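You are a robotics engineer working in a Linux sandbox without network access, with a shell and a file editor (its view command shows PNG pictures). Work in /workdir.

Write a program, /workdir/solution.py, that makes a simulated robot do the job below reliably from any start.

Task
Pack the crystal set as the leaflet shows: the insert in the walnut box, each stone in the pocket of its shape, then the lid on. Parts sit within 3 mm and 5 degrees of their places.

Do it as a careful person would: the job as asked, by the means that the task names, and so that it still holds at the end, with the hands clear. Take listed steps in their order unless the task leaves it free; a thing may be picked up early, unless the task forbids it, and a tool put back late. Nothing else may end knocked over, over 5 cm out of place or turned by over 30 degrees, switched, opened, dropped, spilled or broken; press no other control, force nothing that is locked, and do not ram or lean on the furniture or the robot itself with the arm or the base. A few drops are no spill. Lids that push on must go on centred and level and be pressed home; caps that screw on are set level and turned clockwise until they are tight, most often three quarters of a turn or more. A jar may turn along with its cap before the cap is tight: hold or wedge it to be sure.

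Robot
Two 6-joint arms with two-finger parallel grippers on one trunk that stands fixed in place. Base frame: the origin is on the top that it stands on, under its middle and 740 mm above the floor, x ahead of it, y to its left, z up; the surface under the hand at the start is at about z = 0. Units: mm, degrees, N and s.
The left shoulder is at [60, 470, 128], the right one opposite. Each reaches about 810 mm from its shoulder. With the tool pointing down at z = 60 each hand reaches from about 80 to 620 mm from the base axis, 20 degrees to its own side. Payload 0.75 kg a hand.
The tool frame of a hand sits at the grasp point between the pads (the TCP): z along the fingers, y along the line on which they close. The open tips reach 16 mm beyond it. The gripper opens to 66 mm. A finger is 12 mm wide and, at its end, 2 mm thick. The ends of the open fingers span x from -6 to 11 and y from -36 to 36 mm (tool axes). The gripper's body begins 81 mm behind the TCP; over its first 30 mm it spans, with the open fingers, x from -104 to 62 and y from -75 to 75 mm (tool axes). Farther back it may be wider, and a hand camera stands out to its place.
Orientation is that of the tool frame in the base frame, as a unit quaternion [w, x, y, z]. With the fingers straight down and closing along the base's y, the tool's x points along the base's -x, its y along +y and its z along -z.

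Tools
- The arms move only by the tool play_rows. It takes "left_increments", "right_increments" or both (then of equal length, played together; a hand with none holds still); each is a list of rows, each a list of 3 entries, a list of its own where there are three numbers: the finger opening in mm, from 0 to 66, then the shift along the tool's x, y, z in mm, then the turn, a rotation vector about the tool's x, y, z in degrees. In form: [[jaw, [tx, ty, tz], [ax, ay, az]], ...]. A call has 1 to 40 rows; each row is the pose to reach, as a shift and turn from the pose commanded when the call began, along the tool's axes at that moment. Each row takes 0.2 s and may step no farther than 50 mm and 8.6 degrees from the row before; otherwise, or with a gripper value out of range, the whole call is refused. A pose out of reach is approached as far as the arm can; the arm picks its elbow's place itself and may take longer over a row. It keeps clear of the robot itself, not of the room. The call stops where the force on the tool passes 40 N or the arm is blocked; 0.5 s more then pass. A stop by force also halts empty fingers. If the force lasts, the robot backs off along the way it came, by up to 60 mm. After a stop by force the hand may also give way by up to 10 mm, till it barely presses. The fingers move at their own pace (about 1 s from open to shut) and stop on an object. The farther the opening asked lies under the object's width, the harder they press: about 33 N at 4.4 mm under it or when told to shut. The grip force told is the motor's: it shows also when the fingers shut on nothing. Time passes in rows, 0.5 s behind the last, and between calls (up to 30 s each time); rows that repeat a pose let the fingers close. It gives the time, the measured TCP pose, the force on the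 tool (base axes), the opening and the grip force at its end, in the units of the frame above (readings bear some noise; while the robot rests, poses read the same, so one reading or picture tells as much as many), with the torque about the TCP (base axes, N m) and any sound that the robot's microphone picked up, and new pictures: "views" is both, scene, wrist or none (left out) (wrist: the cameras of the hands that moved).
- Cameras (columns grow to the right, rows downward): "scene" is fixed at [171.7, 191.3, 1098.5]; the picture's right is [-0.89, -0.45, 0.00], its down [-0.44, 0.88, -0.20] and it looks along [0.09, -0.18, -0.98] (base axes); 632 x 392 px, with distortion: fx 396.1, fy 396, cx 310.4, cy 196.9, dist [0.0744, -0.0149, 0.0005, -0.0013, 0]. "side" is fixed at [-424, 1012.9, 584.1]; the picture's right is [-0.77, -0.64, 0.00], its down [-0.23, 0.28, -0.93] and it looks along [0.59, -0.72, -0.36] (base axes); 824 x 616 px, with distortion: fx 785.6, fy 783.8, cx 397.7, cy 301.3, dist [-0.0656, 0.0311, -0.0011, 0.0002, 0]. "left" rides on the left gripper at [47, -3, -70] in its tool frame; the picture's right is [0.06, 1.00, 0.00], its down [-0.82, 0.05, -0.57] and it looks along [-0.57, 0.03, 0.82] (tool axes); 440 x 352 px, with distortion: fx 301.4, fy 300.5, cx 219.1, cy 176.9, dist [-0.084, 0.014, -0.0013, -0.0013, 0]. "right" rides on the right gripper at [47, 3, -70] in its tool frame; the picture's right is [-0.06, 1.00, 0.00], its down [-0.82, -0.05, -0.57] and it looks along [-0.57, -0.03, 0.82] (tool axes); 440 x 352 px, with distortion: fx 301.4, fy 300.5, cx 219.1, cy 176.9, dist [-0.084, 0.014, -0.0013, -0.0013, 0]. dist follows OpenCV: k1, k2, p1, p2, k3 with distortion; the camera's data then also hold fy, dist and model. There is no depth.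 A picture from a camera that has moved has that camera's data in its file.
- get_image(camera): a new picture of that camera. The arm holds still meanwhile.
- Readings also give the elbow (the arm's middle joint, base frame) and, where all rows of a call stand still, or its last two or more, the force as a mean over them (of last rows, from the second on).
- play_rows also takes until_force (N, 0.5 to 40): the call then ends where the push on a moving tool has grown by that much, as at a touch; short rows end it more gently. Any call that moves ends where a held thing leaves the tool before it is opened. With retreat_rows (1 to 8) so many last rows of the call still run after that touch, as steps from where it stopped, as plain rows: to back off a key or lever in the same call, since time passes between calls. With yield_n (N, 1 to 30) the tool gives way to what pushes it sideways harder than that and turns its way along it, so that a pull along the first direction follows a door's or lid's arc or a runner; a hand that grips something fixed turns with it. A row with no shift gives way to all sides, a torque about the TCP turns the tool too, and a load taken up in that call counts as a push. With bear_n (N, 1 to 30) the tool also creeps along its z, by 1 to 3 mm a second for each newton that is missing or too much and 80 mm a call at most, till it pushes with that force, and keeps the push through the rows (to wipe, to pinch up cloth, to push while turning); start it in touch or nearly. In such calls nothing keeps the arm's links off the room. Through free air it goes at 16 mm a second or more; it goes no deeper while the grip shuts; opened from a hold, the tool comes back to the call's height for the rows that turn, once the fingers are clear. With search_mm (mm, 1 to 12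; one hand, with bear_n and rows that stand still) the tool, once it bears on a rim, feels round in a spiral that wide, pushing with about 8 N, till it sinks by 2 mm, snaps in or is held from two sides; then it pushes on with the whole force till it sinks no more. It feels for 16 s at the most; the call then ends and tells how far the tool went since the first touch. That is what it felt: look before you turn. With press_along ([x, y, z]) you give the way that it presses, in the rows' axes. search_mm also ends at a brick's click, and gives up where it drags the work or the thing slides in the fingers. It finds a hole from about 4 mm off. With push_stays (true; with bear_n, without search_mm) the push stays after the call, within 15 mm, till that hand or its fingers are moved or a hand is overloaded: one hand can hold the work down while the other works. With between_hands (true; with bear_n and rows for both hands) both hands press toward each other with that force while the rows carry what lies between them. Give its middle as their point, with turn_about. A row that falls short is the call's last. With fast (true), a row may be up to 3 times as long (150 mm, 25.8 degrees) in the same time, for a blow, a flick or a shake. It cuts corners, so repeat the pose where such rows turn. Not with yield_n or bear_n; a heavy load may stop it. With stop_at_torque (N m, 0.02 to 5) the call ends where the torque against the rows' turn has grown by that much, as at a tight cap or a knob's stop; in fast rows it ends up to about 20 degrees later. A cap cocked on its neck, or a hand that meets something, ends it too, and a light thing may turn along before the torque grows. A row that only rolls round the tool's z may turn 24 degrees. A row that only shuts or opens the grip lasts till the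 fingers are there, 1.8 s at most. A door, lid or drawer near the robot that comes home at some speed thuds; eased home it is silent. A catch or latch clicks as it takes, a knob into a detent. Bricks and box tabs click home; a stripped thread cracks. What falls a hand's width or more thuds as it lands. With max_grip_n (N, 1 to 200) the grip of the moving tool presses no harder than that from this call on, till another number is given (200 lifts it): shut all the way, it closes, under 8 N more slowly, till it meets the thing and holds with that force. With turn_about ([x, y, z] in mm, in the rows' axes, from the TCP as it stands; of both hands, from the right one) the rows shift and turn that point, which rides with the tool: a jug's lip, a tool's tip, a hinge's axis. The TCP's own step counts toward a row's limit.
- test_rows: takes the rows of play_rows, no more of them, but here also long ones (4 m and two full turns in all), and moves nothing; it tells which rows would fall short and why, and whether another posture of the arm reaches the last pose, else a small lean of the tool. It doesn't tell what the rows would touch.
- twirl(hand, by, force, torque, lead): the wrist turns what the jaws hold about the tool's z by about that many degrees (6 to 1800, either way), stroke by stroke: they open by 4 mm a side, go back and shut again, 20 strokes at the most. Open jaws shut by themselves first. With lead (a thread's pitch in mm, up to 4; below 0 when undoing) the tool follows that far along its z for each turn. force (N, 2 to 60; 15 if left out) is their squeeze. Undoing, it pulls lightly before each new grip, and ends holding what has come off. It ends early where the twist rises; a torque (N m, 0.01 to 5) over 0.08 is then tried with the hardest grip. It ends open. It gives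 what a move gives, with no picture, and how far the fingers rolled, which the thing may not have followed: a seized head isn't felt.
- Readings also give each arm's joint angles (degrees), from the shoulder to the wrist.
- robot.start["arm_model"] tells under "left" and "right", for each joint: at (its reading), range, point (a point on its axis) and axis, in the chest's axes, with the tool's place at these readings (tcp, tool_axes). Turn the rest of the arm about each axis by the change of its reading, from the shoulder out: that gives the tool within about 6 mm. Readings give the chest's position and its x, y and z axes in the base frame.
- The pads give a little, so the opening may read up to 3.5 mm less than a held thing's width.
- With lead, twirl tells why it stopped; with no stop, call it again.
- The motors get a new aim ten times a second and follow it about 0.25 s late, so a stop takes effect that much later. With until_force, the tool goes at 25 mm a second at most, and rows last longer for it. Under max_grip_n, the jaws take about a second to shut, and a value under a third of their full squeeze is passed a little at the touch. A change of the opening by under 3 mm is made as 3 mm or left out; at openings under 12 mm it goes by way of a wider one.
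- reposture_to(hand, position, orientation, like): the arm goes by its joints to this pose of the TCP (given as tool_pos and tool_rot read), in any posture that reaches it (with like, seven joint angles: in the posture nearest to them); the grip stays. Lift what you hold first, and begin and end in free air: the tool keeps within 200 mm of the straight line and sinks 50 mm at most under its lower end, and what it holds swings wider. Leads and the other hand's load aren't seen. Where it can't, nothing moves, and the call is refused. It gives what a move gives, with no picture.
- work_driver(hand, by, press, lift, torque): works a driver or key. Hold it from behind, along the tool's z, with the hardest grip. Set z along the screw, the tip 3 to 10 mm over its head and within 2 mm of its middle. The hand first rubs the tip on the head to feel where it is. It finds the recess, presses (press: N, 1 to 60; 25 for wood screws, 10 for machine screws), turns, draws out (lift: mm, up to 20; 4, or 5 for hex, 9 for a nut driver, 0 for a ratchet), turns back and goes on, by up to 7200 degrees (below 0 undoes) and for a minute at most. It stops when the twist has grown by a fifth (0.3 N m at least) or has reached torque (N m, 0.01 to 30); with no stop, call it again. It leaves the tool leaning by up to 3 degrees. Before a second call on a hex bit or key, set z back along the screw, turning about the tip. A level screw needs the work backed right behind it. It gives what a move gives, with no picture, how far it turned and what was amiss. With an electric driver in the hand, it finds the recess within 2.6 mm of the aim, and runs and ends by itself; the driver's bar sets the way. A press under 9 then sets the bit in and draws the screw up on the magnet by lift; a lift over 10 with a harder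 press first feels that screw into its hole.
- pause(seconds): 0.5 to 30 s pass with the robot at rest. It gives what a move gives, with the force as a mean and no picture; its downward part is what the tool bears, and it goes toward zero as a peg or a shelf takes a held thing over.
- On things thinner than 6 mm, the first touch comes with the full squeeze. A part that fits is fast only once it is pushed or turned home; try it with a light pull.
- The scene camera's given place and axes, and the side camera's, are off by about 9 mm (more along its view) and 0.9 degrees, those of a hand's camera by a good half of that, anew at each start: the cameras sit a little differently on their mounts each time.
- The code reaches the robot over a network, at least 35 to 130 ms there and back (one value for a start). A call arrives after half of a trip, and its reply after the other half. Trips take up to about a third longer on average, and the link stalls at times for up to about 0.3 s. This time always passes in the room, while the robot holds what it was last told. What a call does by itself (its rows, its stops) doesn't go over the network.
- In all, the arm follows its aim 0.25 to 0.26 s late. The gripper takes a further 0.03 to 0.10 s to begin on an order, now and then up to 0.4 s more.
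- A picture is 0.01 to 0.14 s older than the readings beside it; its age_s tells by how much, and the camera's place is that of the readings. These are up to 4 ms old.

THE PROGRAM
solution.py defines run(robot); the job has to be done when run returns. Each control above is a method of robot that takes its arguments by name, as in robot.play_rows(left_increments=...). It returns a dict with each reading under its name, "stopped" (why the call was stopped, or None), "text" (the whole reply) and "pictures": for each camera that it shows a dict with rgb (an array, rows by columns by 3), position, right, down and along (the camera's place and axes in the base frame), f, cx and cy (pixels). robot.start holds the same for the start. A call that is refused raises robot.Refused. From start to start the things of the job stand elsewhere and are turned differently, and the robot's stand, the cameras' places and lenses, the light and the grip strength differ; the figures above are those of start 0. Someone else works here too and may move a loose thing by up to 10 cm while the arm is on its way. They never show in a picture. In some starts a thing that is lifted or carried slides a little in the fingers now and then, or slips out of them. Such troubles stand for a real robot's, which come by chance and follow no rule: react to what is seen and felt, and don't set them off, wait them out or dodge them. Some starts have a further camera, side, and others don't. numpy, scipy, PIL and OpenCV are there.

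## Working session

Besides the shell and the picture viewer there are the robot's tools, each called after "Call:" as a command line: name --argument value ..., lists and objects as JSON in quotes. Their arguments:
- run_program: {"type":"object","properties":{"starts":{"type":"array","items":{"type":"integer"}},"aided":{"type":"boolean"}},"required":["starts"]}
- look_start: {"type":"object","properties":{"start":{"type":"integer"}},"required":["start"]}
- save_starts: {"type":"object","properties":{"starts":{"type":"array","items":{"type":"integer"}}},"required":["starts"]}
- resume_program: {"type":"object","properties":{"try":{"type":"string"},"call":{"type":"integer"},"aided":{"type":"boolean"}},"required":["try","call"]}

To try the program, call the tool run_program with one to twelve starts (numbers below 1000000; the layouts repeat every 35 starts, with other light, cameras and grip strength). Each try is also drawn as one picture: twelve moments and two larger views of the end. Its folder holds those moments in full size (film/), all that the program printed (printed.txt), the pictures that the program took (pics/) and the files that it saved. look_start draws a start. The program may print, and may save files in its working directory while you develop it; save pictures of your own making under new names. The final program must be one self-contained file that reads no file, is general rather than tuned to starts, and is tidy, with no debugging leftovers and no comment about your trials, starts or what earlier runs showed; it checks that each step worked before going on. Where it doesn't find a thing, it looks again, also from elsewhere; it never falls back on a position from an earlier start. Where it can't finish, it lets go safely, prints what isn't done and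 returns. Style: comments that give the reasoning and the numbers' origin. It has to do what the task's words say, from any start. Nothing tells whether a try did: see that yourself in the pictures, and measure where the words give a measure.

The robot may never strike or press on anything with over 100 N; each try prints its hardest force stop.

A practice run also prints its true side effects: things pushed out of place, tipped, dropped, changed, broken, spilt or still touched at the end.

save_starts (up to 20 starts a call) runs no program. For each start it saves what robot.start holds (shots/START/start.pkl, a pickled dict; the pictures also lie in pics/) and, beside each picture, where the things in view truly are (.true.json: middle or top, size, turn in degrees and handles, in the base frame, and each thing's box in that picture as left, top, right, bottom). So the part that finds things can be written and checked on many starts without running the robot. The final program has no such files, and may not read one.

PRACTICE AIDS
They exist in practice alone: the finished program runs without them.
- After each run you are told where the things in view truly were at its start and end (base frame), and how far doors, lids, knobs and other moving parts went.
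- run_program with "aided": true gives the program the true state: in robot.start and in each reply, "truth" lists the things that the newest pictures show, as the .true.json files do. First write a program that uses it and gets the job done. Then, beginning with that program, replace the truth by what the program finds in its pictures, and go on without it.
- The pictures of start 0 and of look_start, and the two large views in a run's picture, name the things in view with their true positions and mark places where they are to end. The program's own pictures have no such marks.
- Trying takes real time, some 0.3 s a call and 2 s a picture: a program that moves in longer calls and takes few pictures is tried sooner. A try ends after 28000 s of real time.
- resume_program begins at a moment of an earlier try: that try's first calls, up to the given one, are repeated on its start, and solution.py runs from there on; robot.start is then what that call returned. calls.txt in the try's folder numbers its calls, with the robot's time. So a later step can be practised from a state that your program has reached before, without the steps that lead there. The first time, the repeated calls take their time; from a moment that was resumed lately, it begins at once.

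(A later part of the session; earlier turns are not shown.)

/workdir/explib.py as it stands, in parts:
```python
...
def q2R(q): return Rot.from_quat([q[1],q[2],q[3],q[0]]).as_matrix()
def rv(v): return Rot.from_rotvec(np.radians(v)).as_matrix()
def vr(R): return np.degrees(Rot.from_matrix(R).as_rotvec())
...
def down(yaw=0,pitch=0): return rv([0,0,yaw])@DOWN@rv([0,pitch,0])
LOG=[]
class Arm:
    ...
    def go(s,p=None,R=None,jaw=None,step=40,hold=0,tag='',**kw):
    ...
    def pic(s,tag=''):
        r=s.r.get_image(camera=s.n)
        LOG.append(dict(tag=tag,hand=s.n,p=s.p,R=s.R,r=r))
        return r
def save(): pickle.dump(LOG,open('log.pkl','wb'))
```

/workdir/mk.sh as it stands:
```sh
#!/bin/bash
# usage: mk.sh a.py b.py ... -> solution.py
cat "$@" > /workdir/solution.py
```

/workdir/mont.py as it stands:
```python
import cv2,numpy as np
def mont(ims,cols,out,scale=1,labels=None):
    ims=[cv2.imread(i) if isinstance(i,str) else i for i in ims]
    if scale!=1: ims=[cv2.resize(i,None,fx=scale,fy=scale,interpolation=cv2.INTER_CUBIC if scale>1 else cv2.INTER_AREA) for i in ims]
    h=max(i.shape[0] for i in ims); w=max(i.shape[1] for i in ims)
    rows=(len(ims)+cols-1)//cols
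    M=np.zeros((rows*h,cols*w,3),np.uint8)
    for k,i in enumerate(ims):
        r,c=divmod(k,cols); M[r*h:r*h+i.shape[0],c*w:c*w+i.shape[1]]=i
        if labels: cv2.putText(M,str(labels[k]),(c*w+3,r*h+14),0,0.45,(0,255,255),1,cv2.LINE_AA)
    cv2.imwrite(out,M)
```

```bash
cd /workdir; python3 - <<'EOF'
import pickle
S=set()
for i in range(35):
    s=pickle.load(open(f'shots/{i}/start.pkl','rb'))
    for c,p in s['pictures'].items(): S.add((c,p['f'],p['fy'],p['cx'],p['cy'],tuple(p['dist'].tolist())))
for x in sorted(S): print(x)
EOF
cat >> explib.py <<'EOF'
SH={'left':np.array([60.,470,128]),'right':np.array([60.,-470,128])}
SG={'left':np.array([-1,1,1,-1,1,-1.]),'right':np.ones(6)}
def Rz(a): c,s=np.cos(np.radians(a)),np.sin(np.radians(a)); return np.array([[c,-s,0],[s,c,0],[0,0,1]])
def Ry(a): c,s=np.cos(np.radians(a)),np.sin(np.radians(a)); return np.array([[c,0,s],[0,1,0],[-s,0,c]])
def Rx(a): c,s=np.cos(np.radians(a)),np.sin(np.radians(a)); return np.array([[1,0,0],[0,c,-s],[0,s,c]])
def fk(h,q):
    A=Rz(q[0])@Ry(q[1]); B=A@Ry(q[2]); R=B@Rz(q[3])@Ry(q[4])@Rz(q[5])
    return SH[h]+A@[59.5,0,300]+B[:,2]*300+R[:,2]*199.8,R
def ik(h,p,R):
    w=p-199.8*R[:,2]-SH[h]; q1=np.degrees(np.arctan2(w[1],w[0])); r=np.hypot(w[0],w[1]); d=np.linalg.norm(w)
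    a=np.hypot(59.5,300); c=(d*d-a*a-300**2)/(2*a*300)
    if abs(c)>1: return None
    e=np.arccos(c); a0=np.degrees(np.arctan2(59.5,300))
    q2=np.degrees(np.arctan2(r,w[2])-np.arctan2(300*np.sin(e),a+300*np.cos(e)))-a0; q3=np.degrees(e)+a0
    M=(Rz(q1)@Ry(q2+q3)).T@R
    return np.array([q1,q2,q3,*np.degrees([np.arctan2(M[1,2],M[0,2]),np.arccos(M[2,2]),np.arctan2(M[2,1],-M[2,0])])])
def joints(r,h): return np.delete(np.array(r[h+'_joint angles']),2)*SG[h]
def ok(h,p,R):
    q=ik(h,np.array(p,float),R)
    return q is not None and q[2]>25 and q[2]<170 and 15<q[4]<120 and abs(q[5])<170 and abs(q[3])<80
EOF
cat > e2.py <<'EOF'
def run(robot):
    t0=time.time()
    L=Arm(robot,'left'); R=Arm(robot,'right')
    rng=np.random.default_rng(1)
    L.go([250,330,220],down(0))
    R.go([274,-50,150],down(0)); R.go([274,-50,60],down(0),hold=3)
    q0=ik('right',R.p,R.R)
    # staircase on all joints together
    for k in list(range(1,13))+list(range(11,-13,-1))+list(range(-11,1)):
        p,M=fk('right',q0+k*0.15*np.array([1,-1,1,1,1,1]))
        R.go(p,M,tag='stair')
    print('real',time.time()-t0)
    for k in range(40):
        p,M=fk('right',q0+rng.normal(size=6)*[1.5,1,1.5,2,2,3])
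        R.go(p,M,tag='rand',hold=int(rng.choice([0,0,3])))
    R.go([274,-50,70],down(0),tag='creep')
    for k in range(5): R.go(hold=10,tag='creep')
    print('real',time.time()-t0)
    for A,B,ys,park in [(R,L,(-100,10),[250,-330,220]),(L,R,(40,160),[250,330,220])]:
        A.go([300,ys[0]/2+ys[1]/2,160],down(0))
        n=0
        while n<45:
            M=Rz(rng.uniform(-100,100))@down(0,rng.uniform(0,35))@Rx(rng.uniform(-8,8))
            if n%3==0: M=Rz(rng.uniform(-100,100))@down(0,0)
            look=np.array([rng.uniform(320,365),rng.uniform(*ys),22])
            d=rng.uniform(125,260)
            al=M@np.array([-0.57,0,0.82])
            p=look-d*(M@np.array([-0.35,0,0.937]))-M@[47,0,-70]
            if p[2]<65 or p[0]>385 or not ok(A.n,p,M): continue
            q=ik(A.n,p,M)
            if abs(q[5])>150 or abs(q[5]-ik(A.n,A.p,A.R)[5])>100: continue
            if not all(ok(A.n,A.p+(p-A.p)*t,A.R@rv(vr(A.R.T@M)*t)) for t in np.linspace(0,1,6)): continue
            A.go(p,M,views='wrist',tag='cal',hold=2); n+=1
        A.go([300,ys[0]/2+ys[1]/2,160],down(0))
        A.go(park,down(0))
        print('real',time.time()-t0)
    for e in LOG: e['r'].pop('text',None)
    save()
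EOF
./mk.sh explib.py e2.py
```

```text
('left', 301.4, 300.5, 219.1, 176.9, (-0.084, 0.014, -0.0013, -0.0013, 0.0))
('right', 301.4, 300.5, 219.1, 176.9, (-0.084, 0.014, -0.0013, -0.0013, 0.0))
('scene', 396.1, 396.0, 310.4, 196.9, (0.0744, -0.0149, 0.0005, -0.0013, 0.0))
('scene', 402.6, 402.5, 310.4, 196.9, (0.0744, -0.0149, 0.0005, -0.0013, 0.0))
('scene', 404.5, 404.4, 310.4, 196.9, (0.0744, -0.0149, 0.0005, -0.0013, 0.0))
('scene', 410.9, 410.7, 310.4, 196.9, (0.0744, -0.0149, 0.0005, -0.0013, 0.0))
('scene', 425.3, 425.2, 310.4, 196.9, (0.0744, -0.0149, 0.0005, -0.0013, 0.0))
('scene', 436.3, 436.2, 310.4, 196.9, (0.0744, -0.0149, 0.0005, -0.0013, 0.0))
('scene', 453.5, 453.3, 310.4, 196.9, (0.0744, -0.0149, 0.0005, -0.0013, 0.0))
('scene', 453.6, 453.5, 310.4, 196.9, (0.0744, -0.0149, 0.0005, -0.0013, 0.0))
('scene', 454.6, 454.4, 310.4, 196.9, (0.0744, -0.0149, 0.0005, -0.0013, 0.0))
('scene', 461.3, 461.2, 310.4, 196.9, (0.0744, -0.0149, 0.0005, -0.0013, 0.0))
('scene', 462.0, 461.9, 310.4, 196.9, (0.0744, -0.0149, 0.0005, -0.0013, 0.0))
('scene', 468.5, 468.3, 310.4, 196.9, (0.0744, -0.0149, 0.0005, -0.0013, 0.0))
('scene', 473.0, 472.8, 310.4, 196.9, (0.0744, -0.0149, 0.0005, -0.0013, 0.0))
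('scene', 480.1, 479.9, 310.4, 196.9, (0.0744, -0.0149, 0.0005, -0.0013, 0.0))
('scene', 484.1, 483.9, 310.4, 196.9, (0.0744, -0.0149, 0.0005, -0.0013, 0.0))
('scene', 500.9, 500.7, 310.4, 196.9, (0.0744, -0.0149, 0.0005, -0.0013, 0.0))
('scene', 502.0, 501.8, 310.4, 196.9, (0.0744, -0.0149, 0.0005, -0.0013, 0.0))
('scene', 502.5, 502.4, 310.4, 196.9, (0.0744, -0.0149, 0.0005, -0.0013, 0.0))
('scene', 506.7, 506.5, 310.4, 196.9, (0.0744, -0.0149, 0.0005, -0.0013, 0.0))
('scene', 508.1, 508.0, 310.4, 196.9, (0.0744, -0.0149, 0.0005, -0.0013, 0.0))
('scene', 515.2, 515.0, 310.4, 196.9, (0.0744, -0.0149, 0.0005, -0.0013, 0.0))
('side', 668.9, 667.3, 397.7, 301.3, (-0.0656, 0.0311, -0.0011, 0.0002, 0.0))
('side', 693.3, 691.6, 397.7, 301.3, (-0.0656, 0.0311, -0.0011, 0.0002, 0.0))
('side', 693.7, 692.1, 397.7, 301.3, (-0.0656, 0.0311, -0.0011, 0.0002, 0.0))
('side', 705.0, 703.3, 397.7, 301.3, (-0.0656, 0.0311, -0.0011, 0.0002, 0.0))
('side', 721.6, 719.9, 397.7, 301.3, (-0.0656, 0.0311, -0.0011, 0.0002, 0.0))
('side', 729.9, 728.2, 397.7, 301.3, (-0.0656, 0.0311, -0.0011, 0.0002, 0.0))
('side', 730.2, 728.5, 397.7, 301.3, (-0.0656, 0.0311, -0.0011, 0.0002, 0.0))
('side', 732.7, 731.0, 397.7, 301.3, (-0.0656, 0.0311, -0.0011, 0.0002, 0.0))
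('side', 742.7, 741.0, 397.7, 301.3, (-0.0656, 0.0311, -0.0011, 0.0002, 0.0))
('side', 743.2, 741.4, 397.7, 301.3, (-0.0656, 0.0311, -0.0011, 0.0002, 0.0))
('side', 751.7, 750.0, 397.7, 301.3, (-0.0656, 0.0311, -0.0011, 0.0002, 0.0))
('side', 763.6, 761.8, 397.7, 301.3, (-0.0656, 0.0311, -0.0011, 0.0002, 0.0))
('side', 768.0, 766.2, 397.7, 301.3, (-0.0656, 0.0311, -0.0011, 0.0002, 0.0))
('side', 768.1, 766.3, 397.7, 301.3, (-0.0656, 0.0311, -0.0011, 0.0002, 0.0))
('side', 774.4, 772.6, 397.7, 301.3, (-0.0656, 0.0311, -0.0011, 0.0002, 0.0))
('side', 774.5, 772.7, 397.7, 301.3, (-0.0656, 0.0311, -0.0011, 0.0002, 0.0))
('side', 775.6, 773.8, 397.7, 301.3, (-0.0656, 0.0311, -0.0011, 0.0002, 0.0))
('side', 777.1, 775.3, 397.7, 301.3, (-0.0656, 0.0311, -0.0011, 0.0002, 0.0))
('side', 785.6, 783.8, 397.7, 301.3, (-0.0656, 0.0311, -0.0011, 0.0002, 0.0))
```

Call:
run_program --starts '[16]'

```text
start 16: the program ran to its end; ended at 332 s after 193 calls; force stops 0; side effects: none; picture: runs/004_start16/film.png
truly, at the start (base frame, mm): pocket insert middle [359.0, 33.0, 11.0], turned 92.0 degrees; jasper cube middle [285.0, -301.0, 15.0], turned -65.0 degrees; carnelian drop middle [213.0, -242.0, 15.0], turned -10.0 degrees; calcite star middle [162.0, -324.0, 15.0], turned -70.0 degrees; aventurine heart middle [335.0, -220.0, 15.0], turned -115.0 degrees; amazonite oval middle [149.0, -255.0, 15.0], turned -20.0 degrees; lapis diamond middle [223.0, -313.0, 15.0], turned -105.0 degrees; amethyst point middle [274.0, -232.0, 18.0], turned -60.0 degrees; walnut lid middle [445.0, 351.0, 17.0], turned 18.0 degrees; walnut box middle [274.0, 10.0, 10.0], turned -90.0 degrees; leaflet middle [600.0, -60.0, 133.0], turned -93.0 degrees; sorting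 tray middle [249.0, -272.0, 5.0], turned -80.0 degrees; barrel bead middle [258.0, -509.0, 22.0], turned -90.0 degrees
truly, at the end (base frame, mm): pocket insert middle [359.0, 33.0, 11.0], turned 92.0 degrees; jasper cube middle [285.0, -301.0, 15.0], turned -65.0 degrees; carnelian drop middle [213.0, -242.0, 15.0], turned -10.0 degrees; calcite star middle [162.0, -324.0, 15.0], turned -70.0 degrees; aventurine heart middle [335.0, -220.0, 15.0], turned -115.0 degrees; amazonite oval middle [149.0, -255.0, 15.0], turned -20.0 degrees; lapis diamond middle [223.0, -313.0, 15.0], turned -105.0 degrees; amethyst point middle [274.0, -232.0, 18.0], turned -60.0 degrees; walnut lid middle [445.0, 351.0, 17.0], turned 18.0 degrees; sorting tray middle [249.0, -272.0, 5.0], turned -80.0 degrees; barrel bead middle [258.0, -509.0, 22.0], turned -90.0 degrees; round bead middle [258.0, -565.0, 19.0], turned -90.0 degrees; wheel bead middle [314.0, -565.0, 15.0], turned -90.0 degrees; bead board middle [314.0, -565.0, 7.0], turned -90.0 degrees; faceted bead middle [370.0, -565.0, 18.0], turned -90.0 degrees; wheel bead middle [258.0, -621.0, 15.0], turned -90.0 degrees
 t=294.0 cmd [330.53 115.13 113.36] err [ 1.77 -0.33 -7.46] rot [ 0.43  0.79 -0.18] F [4.3, -3.2, 0.5] w 66.0 0.1 q [45.6, 10.3, 0.0, 104.1, 20.6, 49.7, 112.9] 
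cal left t=297.5 cmd [336.34 131.21 134.79] err [-1.54  1.19  4.41] rot [-0.47 -0.08 -0.04] F [-2.2, 3.5, -1.0] w 66.0 0.1 q [50.7, 16.0, 0.0, 85.7, 0.3, 77.8, 40.9] 
cal left t=299.9 cmd [330.73 122.54 174.08] err [-1.03  1.86  4.12] rot [-0.45 -0.36  0.38] F [-3.6, 5.1, -2.5] w 66.0 0.0 q [51.3, 21.9, 0.0, 69.7, 1.6, 96.8, -11.4] 
cal left t=303.3 cmd [344.61  51.34  70.85] err [ 1.09 -2.14  8.75] rot [-0.88 -0.65 -0.5 ] F [0.7, -1.4, 1.9] w 66.0 0.1 q [48.0, 38.8, 0.0, 62.6, 20.2, 86.3, 74.7] 
cal left t=306.7 cmd [315.95 124.98 170.19] err [ 1.55 -1.18 -7.29] rot [0.76 0.88 0.26] F [3.4, -4.7, 0.5] w 66.0 0.1 q [53.3, 15.6, 0.0, 81.8, 0.2, 83.8, -5.7] 
cal left t=310.0 cmd [299.22 123.97 181.97] err [ 1.98 -2.17 -7.87] rot [ 0.69  0.46 -0.23] F [2.5, -3.0, -0.1] w 66.0 0.1 q [54.6, 13.8, 0.0, 82.2, 1.5, 85.2, 85.4] 
cal left t=311.8 cmd [381.76  82.33  93.76] err [-0.26 -1.23  5.84] rot [-0.28 -0.33 -0.11] F [-6.1, 5.8, -0.7] w 66.0 0.0 q [41.8, 41.6, 0.0, 54.9, 22.3, 96.4, 53.2] 
cal left t=313.6 cmd [313.19  77.28 164.03] err [ 1.91 -1.78 -9.53] rot [ 0.73  0.66 -0.  ] F [4.3, -5.9, 0.2] w 66.0 0.0 q [57.0, 23.5, 0.0, 71.3, 0.2, 86.2, 70.5] 
cal left t=317.0 cmd [360.72 120.14 162.35] err [-1.72 -0.14  5.15] rot [-0.57 -0.28  0.04] F [-4.7, 4.2, -2.7] w 66.0 0.0 q [51.9, 29.1, 0.0, 60.7, -5.7, 101.2, -22.4] 
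cal left t=320.4 cmd [366.42  49.84 133.5 ] err [ 0.28 -0.74  3.  ] rot [-0.21 -0.34 -0.38] F [3.1, -2.9, 1.4] w 66.0 0.0 q [47.7, 43.7, 0.0, 42.2, 16.7, 103.1, 65.8] 
cal left t=322.3 cmd [324.71  91.21 130.34] err [  0.79  -0.61 -10.54] rot [1.18 0.86 0.4 ] F [4.0, -6.1, -0.3] w 66.0 0.1 q [55.0, 23.5, 0.0, 78.0, 0.0, 80.0, 37.4] 
cal left t=326.1 cmd [340.47  78.96  73.26] err [ 0.13 -0.66 -8.56] rot [ 0.92  0.44 -0.54] F [3.4, -3.8, -1.6] w 66.0 0.1 q [48.3, 20.3, 0.0, 97.0, 20.0, 48.6, 126.1] 
cal left t=328.5 cmd [349.45  76.84 127.51] err [-0.45  1.16  3.89] rot [-0.56 -0.36 -0.04] F [-4.5, 4.0, -1.3] w 66.0 0.1 q [40.8, 27.0, 0.0, 76.2, 33.2, 80.8, 71.4] 
 left t=330.5 cmd [300. 100. 160.] err [ 1.5 -1.7 -7.3] rot [0.69 0.57 0.57] F [3.4, -5.9, 0.0] w 66.0 0.1 q [56.9, 18.0, 0.0, 80.1, 0.2, 82.8, 57.4] 
 left t=332.4 cmd [250. 330. 220.] err [ 1.7 -1.8 -0.2] rot [-0.46 -0.23 -0.11] F [2.5, -2.8, 0.8] w 66.0 0.0 q [36.3, -23.1, 0.0, 114.6, 0.3, 88.2, 36.1] 
real 198.90517377853394
```

```bash
cd /workdir; grep real runs/004_start16/printed.txt; python3 - <<'EOF'
import pickle,numpy as np
from explib import *
L=pickle.load(open('runs/004_start16/log.pkl','rb'))
prev=None
for k,e in enumerate(L):
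    h=e['hand']; r=e['r']
    qc=ik(h,e['p'],e['R']); qm=joints(r,h)
    # refine by tool position
    pm=np.array(r[h+'_tool_pos'])
    from scipy.optimize import least_squares
    qm=least_squares(lambda q:np.r_[(q-joints(r,h))/0.03,(fk(h,q)[0]-pm)/0.05],qm).x
    if e['tag'] in('stair','creep') and k%2==0 or e['tag']=='rand' and k%2==0: print(e['tag'],'dcmd',qc-prev[0],'dq',qm-prev[1],'err',qm-qc,r[h+'_force'])
    prev=qc,qm
EOF
```

```text
real 23.452922344207764
real 52.32653594017029
real 123.98333072662354
real 198.90517377853394
stair dcmd [ 0.15 -0.15  0.15  0.15  0.15  0.15] dq [ 0.04  0.02  0.37  0.32 -0.16  0.  ] err [ 0.02 -0.05 -0.61 -0.09  0.31  0.2 ] [0.7, 1.1, 1.6]
stair dcmd [ 0.15 -0.15  0.15  0.15  0.15  0.15] dq [0.08 0.03 0.34 0.29 0.25 0.  ] err [-0.18  0.28 -0.39 -0.09  0.25 -0.1 ] [-0.3, -1.1, -0.1]
stair dcmd [ 0.15 -0.15  0.15  0.15  0.15  0.15] dq [ 0.14  0.03  0.19 -0.02 -0.02  0.2 ] err [-0.16  0.56 -0.38 -0.42 -0.04 -0.1 ] [2.2, 2.4, 0.2]
stair dcmd [ 0.15 -0.15  0.15  0.15  0.15  0.15] dq [ 0.26 -0.03  0.36  0.02 -0.02  0.2 ] err [-0.09  0.83 -0.27 -0.5  -0.32 -0.2 ] [2.0, 3.2, -0.6]
stair dcmd [ 0.15 -0.15  0.15  0.15  0.15  0.15] dq [ 0.28 -0.03  0.2   0.13  0.01  0.2 ] err [ 0.04  1.1  -0.39 -0.58 -0.12  0.2 ] [1.5, 2.7, -1.1]
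stair dcmd [ 0.15 -0.15  0.15  0.15  0.15  0.15] dq [ 0.05 -0.07  0.1   0.22  0.33  0.  ] err [-0.09  1.36 -0.34 -0.3  -0.01 -0.1 ] [1.2, 4.0, -0.3]
stair dcmd [-0.15  0.15 -0.15 -0.15 -0.15 -0.15] dq [-0.13  0.02 -0.01 -0.01 -0.14 -0.1 ] err [ 0.09  1.06 -0.04 -0.01  0.29  0.1 ] [0.3, 1.2, -0.1]
stair dcmd [-0.15  0.15 -0.15 -0.15 -0.15 -0.15] dq [-0.08  0.01 -0.04 -0.03 -0.13  0.  ] err [ 0.16  0.73  0.23 -0.12  0.38  0.2 ] [-0.1, -1.5, -1.4]
stair dcmd [-0.15  0.15 -0.15 -0.15 -0.15 -0.15] dq [-0.08  0.02 -0.09 -0.43 -0.41 -0.2 ] err [ 0.15  0.41  0.44 -0.22  0.29  0.2 ] [-0.6, -1.6, -0.7]
stair dcmd [-0.15  0.15 -0.15 -0.15 -0.15 -0.15] dq [ 0.01  0.01  0.   -0.26 -0.3   0.  ] err [ 0.15  0.11  0.34 -0.18  0.29  0.2 ] [-1.8, -2.7, -0.2]
stair dcmd [-0.15  0.15 -0.15 -0.15 -0.15 -0.15] dq [-0.15  0.01 -0.27 -0.12 -0.08 -0.5 ] err [ 0.09 -0.17  0.06 -0.    0.51 -0.  ] [-0.8, -2.9, -0.4]
stair dcmd [-0.15  0.15 -0.15 -0.15 -0.15 -0.15] dq [-0.29  0.01 -0.02 -0.1  -0.22 -0.2 ] err [ 0.07 -0.45  0.35  0.09  0.39  0.2 ] [-2.5, -3.6, -0.5]
stair dcmd [-0.15  0.15 -0.15 -0.15 -0.15 -0.15] dq [-0.03  0.13 -0.12 -0.71 -0.33 -0.1 ] err [ 0.18 -0.43  0.15 -0.31  0.37  0.2 ] [-1.7, -2.8, -0.4]
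stair dcmd [-0.15  0.15 -0.15 -0.15 -0.15 -0.15] dq [-0.16  0.09 -0.02 -0.02 -0.01 -0.1 ] err [ 0.09 -0.33  0.02 -0.    0.75  0.3 ] [-2.0, -3.8, -0.2]
stair dcmd [-0.15  0.15 -0.15 -0.15 -0.15 -0.15] dq [-0.26  0.21 -0.18 -0.08 -0.09 -0.6 ] err [ 0.02 -0.37  0.06  0.11  0.51 -0.  ] [-2.9, -4.5, -0.8]
stair dcmd [-0.15  0.15 -0.15 -0.15 -0.15 -0.15] dq [-0.17  0.04 -0.01  0.01 -0.08 -0.1 ] err [-0.08 -0.51  0.21  0.31  0.38 -0.  ] [-1.2, -4.1, 0.6]
stair dcmd [-0.15  0.15 -0.15 -0.15 -0.15 -0.15] dq [-0.05  0.43 -0.61 -0.12  0.08  0.  ] err [ 0.07 -0.14 -0.25 -0.01  0.58  0.2 ] [-1.8, -4.7, -0.8]
stair dcmd [-0.15  0.15 -0.15 -0.15 -0.15 -0.15] dq [-0.26 -0.01 -0.04 -0.02 -0.62 -0.6 ] err [-0.06 -0.28 -0.24  0.28  0.3  -0.3 ] [-0.4, 0.4, -0.2]
stair dcmd [ 0.15 -0.15  0.15  0.15  0.15  0.15] dq [ 0.14  0.05 -0.01  0.02  0.17  0.1 ] err [-0.26  0.08 -0.56  0.02  0.27 -0.5 ] [0.2, 1.2, 1.6]
stair dcmd [ 0.15 -0.15  0.15  0.15  0.15  0.15] dq [ 0.27  0.01  0.27 -0.01 -0.03  0.8 ] err [-0.04  0.37 -0.23 -0.31 -0.1   0.2 ] [1.8, 1.3, 1.1]
stair dcmd [ 0.15 -0.15  0.15  0.15  0.15  0.15] dq [0.06 0.02 0.09 0.22 0.18 0.  ] err [-0.27  0.65 -0.17 -0.19 -0.23 -0.1 ] [1.2, 2.3, 0.0]
stair dcmd [ 0.15 -0.15  0.15  0.15  0.15  0.15] dq [0.08 0.01 0.01 0.19 0.43 0.  ] err [-0.26  0.93 -0.29 -0.23 -0.04 -0.2 ] [1.0, 2.1, -0.3]
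stair dcmd [ 0.15 -0.15  0.15  0.15  0.15  0.15] dq [ 0.21 -0.02  0.32  0.    0.02  0.1 ] err [-0.1   1.2  -0.24 -0.5  -0.19 -0.2 ] [1.1, 3.2, 0.1]
stair dcmd [ 0.15 -0.15  0.15  0.15  0.15  0.15] dq [ 0.11 -0.03  0.02  0.6   0.35 -0.1 ] err [-0.12  1.45 -0.49 -0.11  0.26 -0.  ] [0.9, 3.0, -0.5]
rand dcmd [ 0.35 -0.46 -0.05  2.66 -0.72 -3.55] dq [ 0.42  0.    0.13  1.91 -0.68 -3.1 ] err [-0.05  1.06 -0.45 -0.65  0.13  0.41] [1.8, 3.7, -0.6]
rand dcmd [ 0.26  0.21  1.04  1.93 -4.84 -3.32] dq [ 0.02 -0.03  1.05  1.91 -4.75 -3.1 ] err [-0.05  1.61 -0.55 -0.43  0.64  0.27] [1.9, 4.5, -0.8]
rand dcmd [ 3.33  1.07  0.67 -1.46 -7.53  3.84] dq [ 3.07 -0.05  0.11 -1.51 -7.26  4.1 ] err [-0.16  0.59 -0.35 -0.17  0.18  0.1 ] [2.0, 2.3, 1.0]
rand dcmd [-0.11  0.72  1.92  1.93  2.53 -2.16] dq [-0.24 -0.04  1.34  1.89  2.07 -1.9 ] err [-0.07  1.02 -0.49 -0.39 -0.08  0.15] [1.6, 3.5, -1.2]
rand dcmd [-1.57  0.56 -0.91  0.18 -4.04  0.66] dq [-1.11  0.02 -0.31 -0.31 -3.22  0.9 ] err [ 0.06  0.48  0.2  -0.24  0.78 -0.1 ] [-1.5, -2.1, -0.7]
rand dcmd [-0.52  0.52 -0.76  5.09 -1.2  -8.12] dq [-0.47  0.01 -0.38  4.71 -0.59 -7.8 ] err [ 0.11 -0.25 -0.32 -0.4   1.01  0.15] [-1.6, -3.9, 0.0]
rand dcmd [ 1.18 -0.19 -1.16  0.5   4.2   6.21] dq [ 1.05 -0.04  0.02  0.42  3.08  5.7 ] err [-0.29  1.13  0.17 -0.18 -0.05 -0.63] [-0.1, -1.1, -0.9]
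rand dcmd [-2.52  0.43 -0.59 -0.39  4.25  2.42] dq [-2.51  0.05 -0.33  0.2   3.2   1.5 ] err [ 0.05  0.17  0.25 -0.12 -0.33 -0.51] [-1.7, -3.8, 0.2]
rand dcmd [-1.61 -0.57  2.59  3.1  -3.48 -1.81] dq [-1.33 -0.03  2.25  2.49 -3.05 -1.8 ] err [ 0.13  0.67 -0.31 -0.69  0.26  0.34] [1.8, 3.6, -0.1]
rand dcmd [ 3.12  0.03 -2.87 -1.87  1.37  5.88] dq [ 3.2  -0.01 -2.43 -1.6   0.88  5.2 ] err [-0.13  1.44  0.81 -0.18 -0.14 -0.28] [-0.1, -0.7, -1.2]
rand dcmd [-0.9  -0.53 -1.08 -2.74  3.27  2.37] dq [-0.78 -0.03 -0.44 -2.79  3.28  2.4 ] err [ 0.2   0.42  0.23 -0.03 -0.02  0.06] [-1.6, -2.8, -1.5]
rand dcmd [ 1.33 -1.1  -0.95 -1.34 -1.63  4.03] dq [ 1.2  -0.02 -0.41 -1.   -1.4   3.7 ] err [-0.31  1.01  0.14 -0.08  0.39 -0.18] [-1.5, -1.5, -0.8]
rand dcmd [ 2.11  0.54  4.2   3.95 -1.38 -1.07] dq [ 1.81 -0.03  3.12  3.9  -0.98 -1.  ] err [-0.18 -0.26 -0.65 -0.46  0.27  0.38] [0.4, 0.4, 1.0]
rand dcmd [-0.67 -1.1   0.79  2.69  0.64  5.5 ] dq [-0.78 -0.    0.11  2.31  0.41  4.7 ] err [ 0.07  1.63 -0.82 -0.23  0.19 -0.28] [1.7, 3.1, -0.6]
rand dcmd [ 1.65 -3.33  0.52  4.2  -3.86 -0.14] dq [ 1.34 -0.87  0.47  3.58 -3.83  0.1 ] err [-0.09  2.01 -0.83 -0.54  0.78  0.27] [1.8, 5.1, -1.0]
rand dcmd [ 0.83 -0.74 -1.26 -1.14 -0.4   0.12] dq [ 0.59 -0.   -1.3  -1.   -0.2   0.4 ] err [-0.18  1.04  0.14  0.05  0.42 -0.1 ] [0.6, -0.9, -1.2]
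rand dcmd [-0.3  -0.14 -1.06  0.63  0.59  0.81] dq [-0.11 -0.02 -0.25  0.5   0.75  0.2 ] err [ 0.03  1.82  0.09 -0.14  0.08 -0.22] [-0.1, -0.2, -2.2]
rand dcmd [-2.84 -0.42  0.74  2.13  0.25 -2.26] dq [-2.41 -0.22  0.25  1.7  -0.1  -2.4 ] err [ 0.21  1.82 -0.48 -0.41 -0.12  0.26] [3.4, 4.7, -0.7]
rand dcmd [-0.9  -0.06 -0.29  2.08  0.2  -1.24] dq [-0.65  0.03 -0.12  2.18 -0.23 -0.7 ] err [ 0.05  0.86 -0.14 -0.33  0.19  0.32] [-0.1, 2.4, 0.1]
rand dcmd [ 0.09 -0.12 -1.79  0.83  1.01 -1.42] dq [ 0.27 -0.01 -0.5   0.23  0.91 -0.8 ] err [-0.09  1.51  0.46 -0.44  0.01  0.39] [0.2, 0.3, -2.7]
creep dcmd [0. 0. 0. 0. 0. 0.] dq [-0.02 -0.06 -0.06 -0.01  0.09  0.  ] err [ 0.07  1.58 -0.09 -0.21  0.1  -0.3 ] [-0.1, 3.2, -2.6]
creep dcmd [0. 0. 0. 0. 0. 0.] dq [-0.04 -0.11  0.03  0.03  0.03  0.  ] err [ 0.02  1.39 -0.11 -0.19  0.16 -0.3 ] [1.4, 2.1, -0.4]
creep dcmd [0. 0. 0. 0. 0. 0.] dq [-0.03 -0.07 -0.03 -0.01  0.06  0.  ] err [-0.01  1.25 -0.16 -0.2   0.19 -0.3 ] [1.2, 2.6, -1.7]
```

```bash
cd /workdir; cat >> mont.py <<'EOF'
def plot(series,title='',w=440,h=300,line=True):
    """series: list of (x,y)"""
    im=np.full((h,w,3),255,np.uint8)
    X=np.concatenate([np.asarray(s[0],float) for s in series]);Y=np.concatenate([np.asarray(s[1],float) for s in series])
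    x0,x1,y0,y1=X.min(),X.max()+1e-9,Y.min(),Y.max()+1e-9
    f=lambda x,y:(int(45+(x-x0)/(x1-x0)*(w-55)),int(h-22-(y-y0)/(y1-y0)*(h-42)))
    for v in np.linspace(y0,y1,5):
        cv2.line(im,f(x0,v),f(x1,v),(230,230,230)); cv2.putText(im,'%.2f'%v,(0,f(x0,v)[1]+4),0,0.35,(0,0,0),1,cv2.LINE_AA)
    for v in np.linspace(x0,x1,5): cv2.putText(im,'%.1f'%v,(min(f(v,y0)[0]-10,w-35),h-6),0,0.35,(0,0,0),1,cv2.LINE_AA)
    if y0<0<y1: cv2.line(im,f(x0,0),f(x1,0),(150,150,150))
    for s,c in zip(series,[(200,0,0),(0,0,220),(0,150,0),(200,0,200),(0,150,200),(0,0,0),(120,120,0)]*9):
        P=[f(x,y) for x,y in zip(s[0],s[1])]
        for p in P: cv2.circle(im,p,2,c,-1)
        if line:
            for a,b in zip(P,P[1:]): cv2.line(im,a,b,c,1,cv2.LINE_AA)
    cv2.putText(im,title,(50,13),0,0.45,(0,0,0),1,cv2.LINE_AA)
    return im
EOF
cat >> explib.py <<'EOF'
def fine_joints(r,h):
    q0=joints(r,h); q=q0.copy(); pm=np.array(r[h+'_tool_pos'])-[0.1,0.1,0.2]; Rm=q2R(r[h+'_tool_rot'])
    def res(q):
        p,R=fk(h,q); return np.r_[(q-q0)/0.03,(p-pm)/0.05,vr(R@Rm.T)/0.04]
    J=np.array([(res(q+d*0.01)-res(q))/0.01 for d in np.eye(6)]).T
    return q-np.linalg.lstsq(J,res(q),rcond=None)[0]
EOF
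python3 - <<'EOF'
import pickle,numpy as np
from explib import *
from mont import *
L=pickle.load(open('runs/004_start16/log.pkl','rb'))
S=[e for e in L if e['tag']=='stair']
qc=np.array([ik('right',e['p'],e['R']) for e in S]);qm=np.array([fine_joints(e['r'],'right') for e in S])
ims=[plot([(qc[:,j],qm[:,j])],f'j{j}') for j in range(6)]
for h in ['right','left']:
    S=[e for e in L if e['tag']=='cal' and e['hand']==h]
    qc=np.array([ik(h,e['p'],e['R']) for e in S]);qm=np.array([fine_joints(e['r'],h) for e in S])
    ims+=[plot([(np.clip(np.diff(qc[:,j]),-15,15),(qm-qc)[1:,j])],f'{h} j{j} err vs step',line=False) for j in range(6)]
mont(ims,6,'tmp/a.png',0.72)
EOF
```

```text
(no output)
```

View /workdir/tmp/a.png

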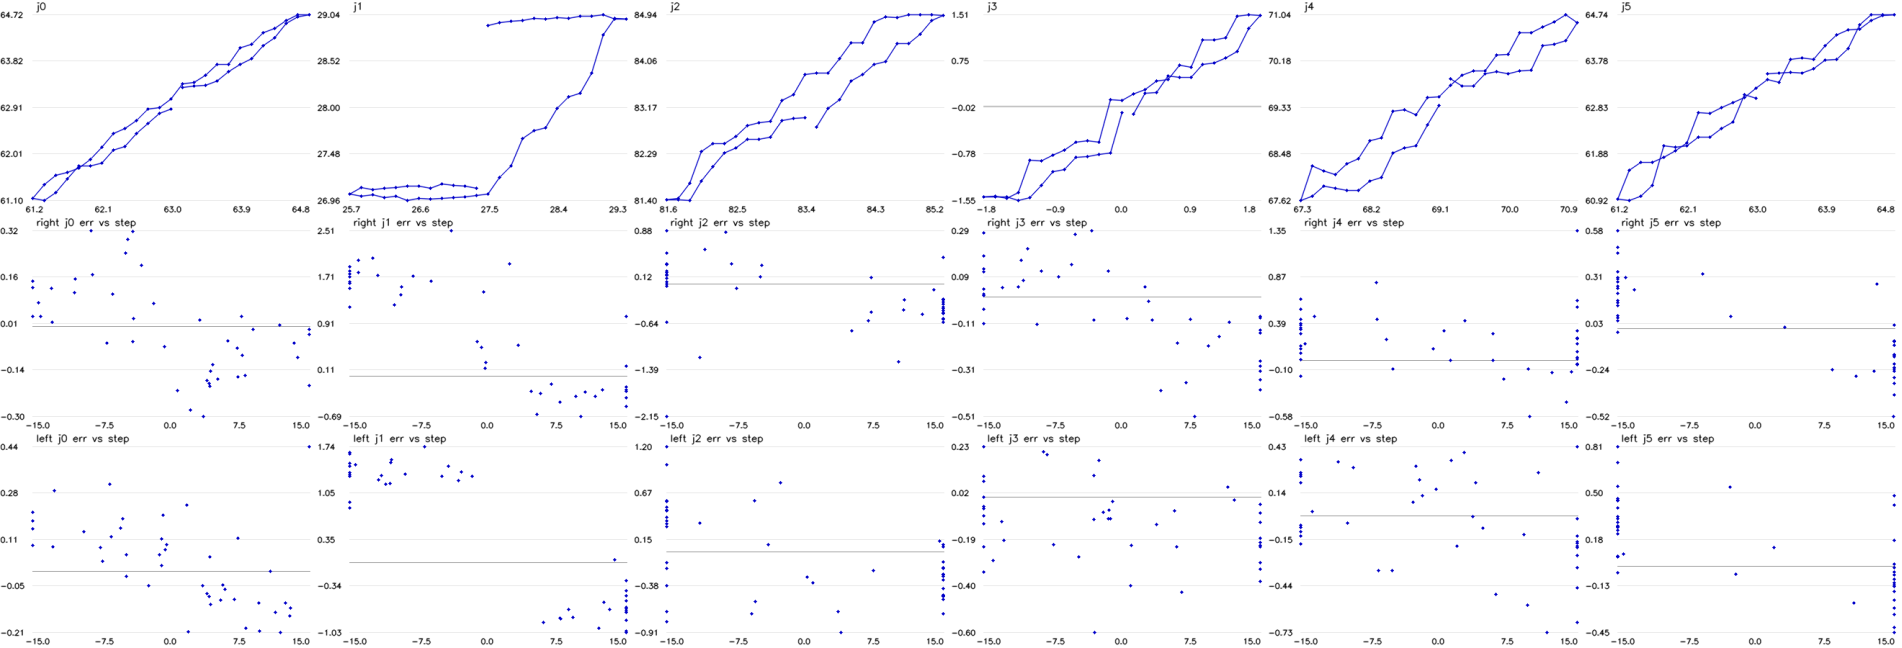

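```bash
cd /workdir
python3 - <<'EOF'
import pickle,numpy as np
from explib import *
from mont import *
L=pickle.load(open('runs/004_start16/log.pkl','rb'))
S=[e for e in L if e['tag']=='cal']
g=lambda e: e['r']['pictures'][e['hand']]['rgb'][:,:,::-1]
mont([g(e) for e in S[::3]],6,'tmp/a.png',0.72,labels=list(range(0,90,3)))
EOF
```

```text
(no output)
```

View /workdir/tmp/a.png

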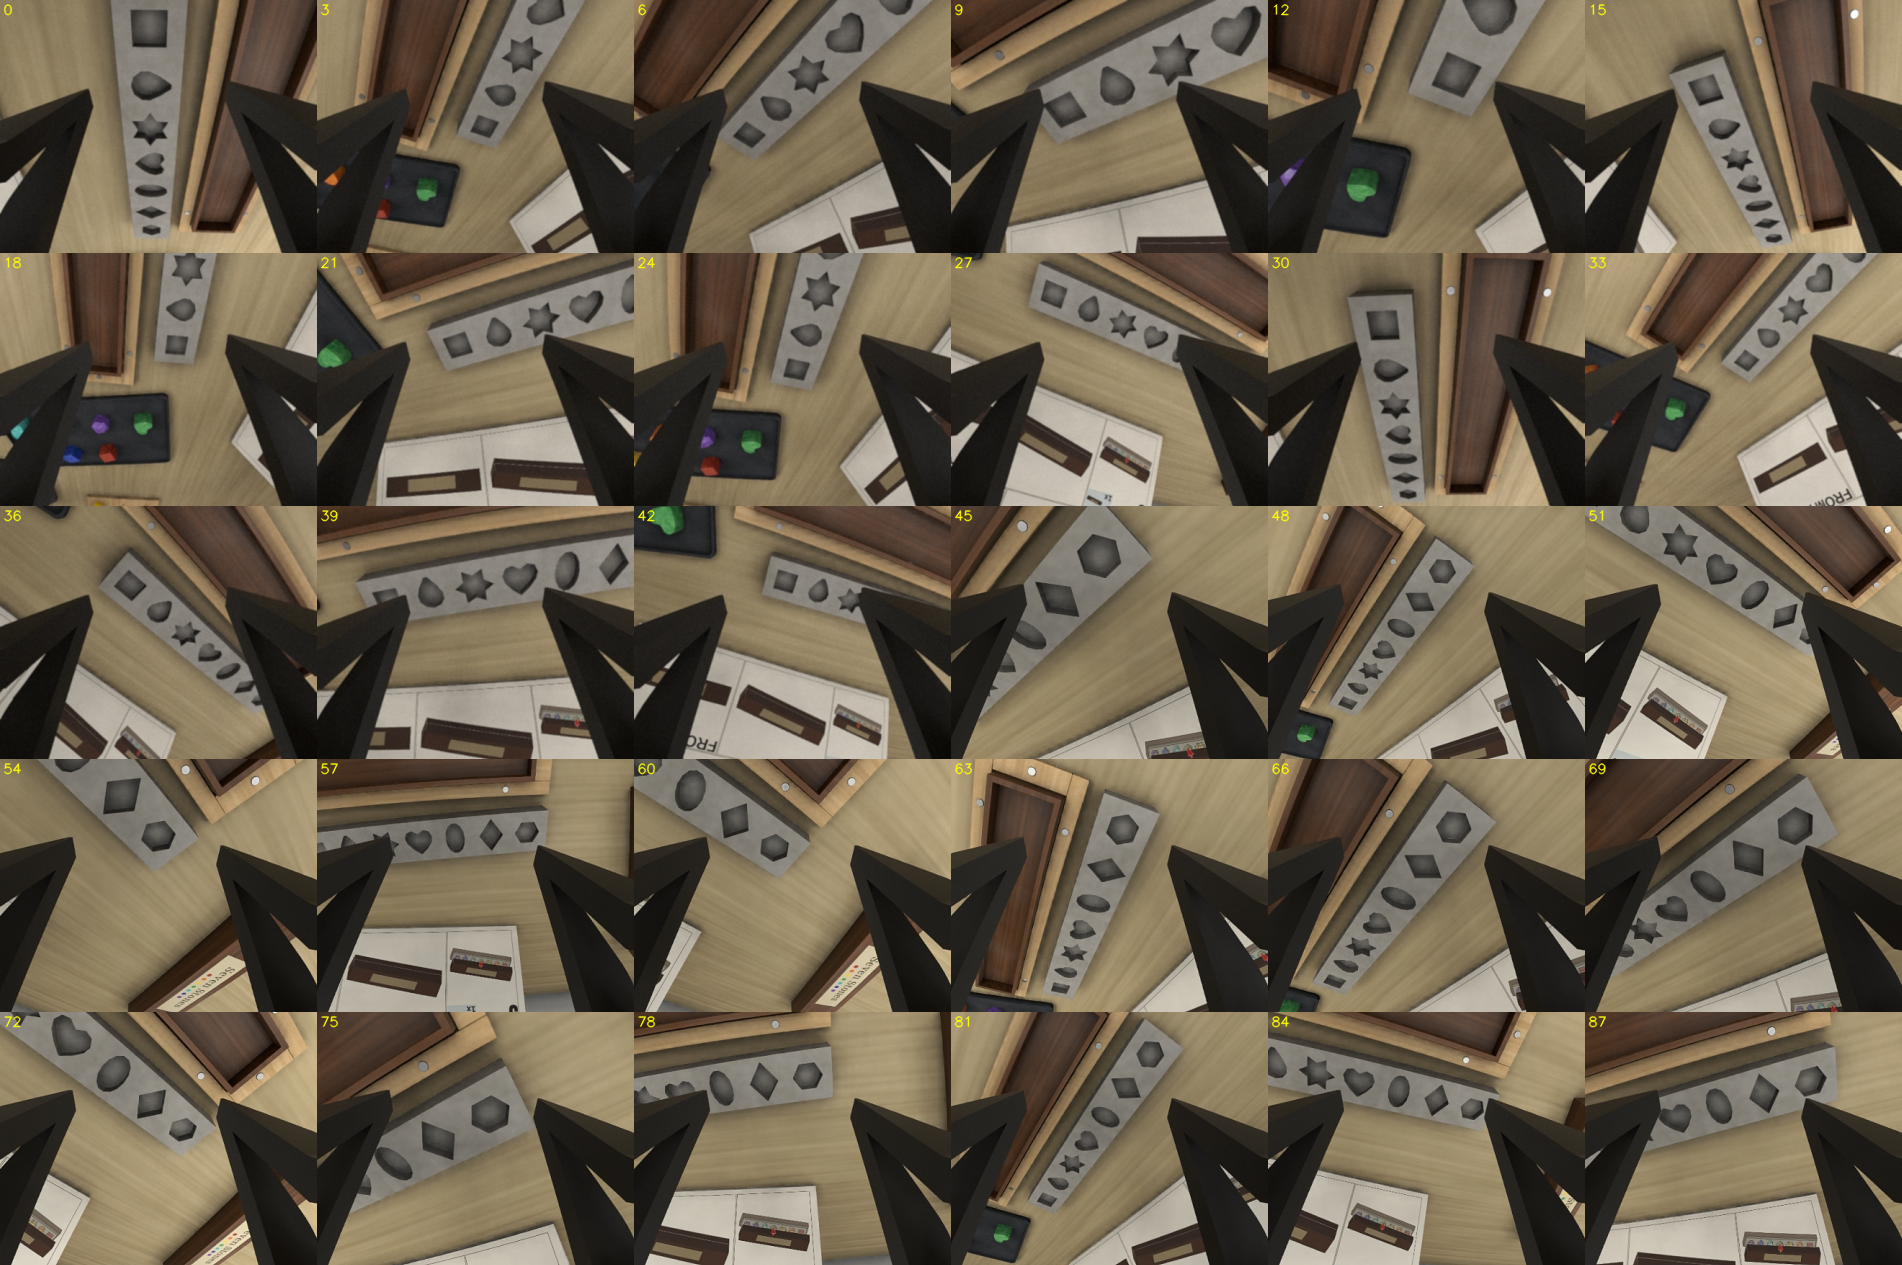

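```bash
cd /workdir; cat > vis.py <<'EOF'
import numpy as np, cv2
from explib import *
def T_(R=None,p=(0,0,0)):
    T=np.eye(4); T[:3,3]=p
    if R is not None: T[:3,:3]=R
    return T
inv=np.linalg.inv
def ap(T,P): return P@T[:3,:3].T+T[:3,3]
def exp6(v): return T_(rv(v[3:]),v[:3])
def log6(T): return np.r_[T[:3,3],vr(T[:3,:3])]
def orth(R):
    u,_,v=np.linalg.svd(R); return u@v
class View:
    def __init__(s,pic):
        s.rgb=pic['rgb']; s.f=np.array([pic['f'],pic['fy']]); s.c=np.array([pic['cx'],pic['cy']]); s.k=pic['dist']
        s.T=T_(orth(np.array([pic['right'],pic['down'],pic['along']]).T),pic['position'])
        s.h,s.w=s.rgb.shape[:2]
    def px(s,P):
        z=np.maximum(P[...,2],1e-3); x=np.clip(P[...,0]/z,-1.5,1.5); y=np.clip(P[...,1]/z,-1.5,1.5); r=x*x+y*y; k=s.k
        d=1+r*(k[0]+r*(k[1]+r*k[4]))
        return np.stack([x*d+2*k[2]*x*y+k[3]*(r+2*x*x),y*d+k[2]*(r+2*y*y)+2*k[3]*x*y],-1)*s.f+s.c
    def ray(s,uv):
        K=np.array([[s.f[0],0,s.c[0]],[0,s.f[1],s.c[1]],[0,0,1]])
        xy=cv2.undistortPointsIter(np.asarray(uv,float).reshape(-1,1,2),K,np.asarray(s.k,float),None,None,(3,20,1e-6)).reshape(-1,2)
        return np.c_[xy,np.ones(len(xy))]
    def plan(s,Tco,x0,x1,y0,y1,z,res,img=None):
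        X,Y=np.meshgrid(np.arange(x0,x1+1e-6,res),np.arange(y0,y1+1e-6,res))
        uv=s.px(ap(Tco,np.stack([X,Y,np.full_like(X,z)],-1))).astype(np.float32)
        return cv2.remap(s.rgb if img is None else img,uv[...,0],uv[...,1],cv2.INTER_CUBIC)
EOF
python3 - <<'EOF'
import pickle,numpy as np
from vis import *
from mont import *
L=pickle.load(open('runs/004_start16/log.pkl','rb'))
S=[e for e in L if e['tag']=='cal']
To=T_(Rz(92),[359,33,0])
ims=[]
for k in [0,3,9,39,48,63,66,81]:
    v=View(S[k]['r']['pictures'][S[k]['hand']])
    im=v.plan(inv(v.T)@To,-180,180,-45,45,22,0.4)[:,:,::-1].copy()
    cv2.rectangle(im,(int(37.5/.4),int(21.5/.4)),(int(322.5/.4),int(68.5/.4)),(0,0,255))
    ims.append(im)
mont(ims,2,'tmp/a.png')
EOF
```

```text
(no output)
```

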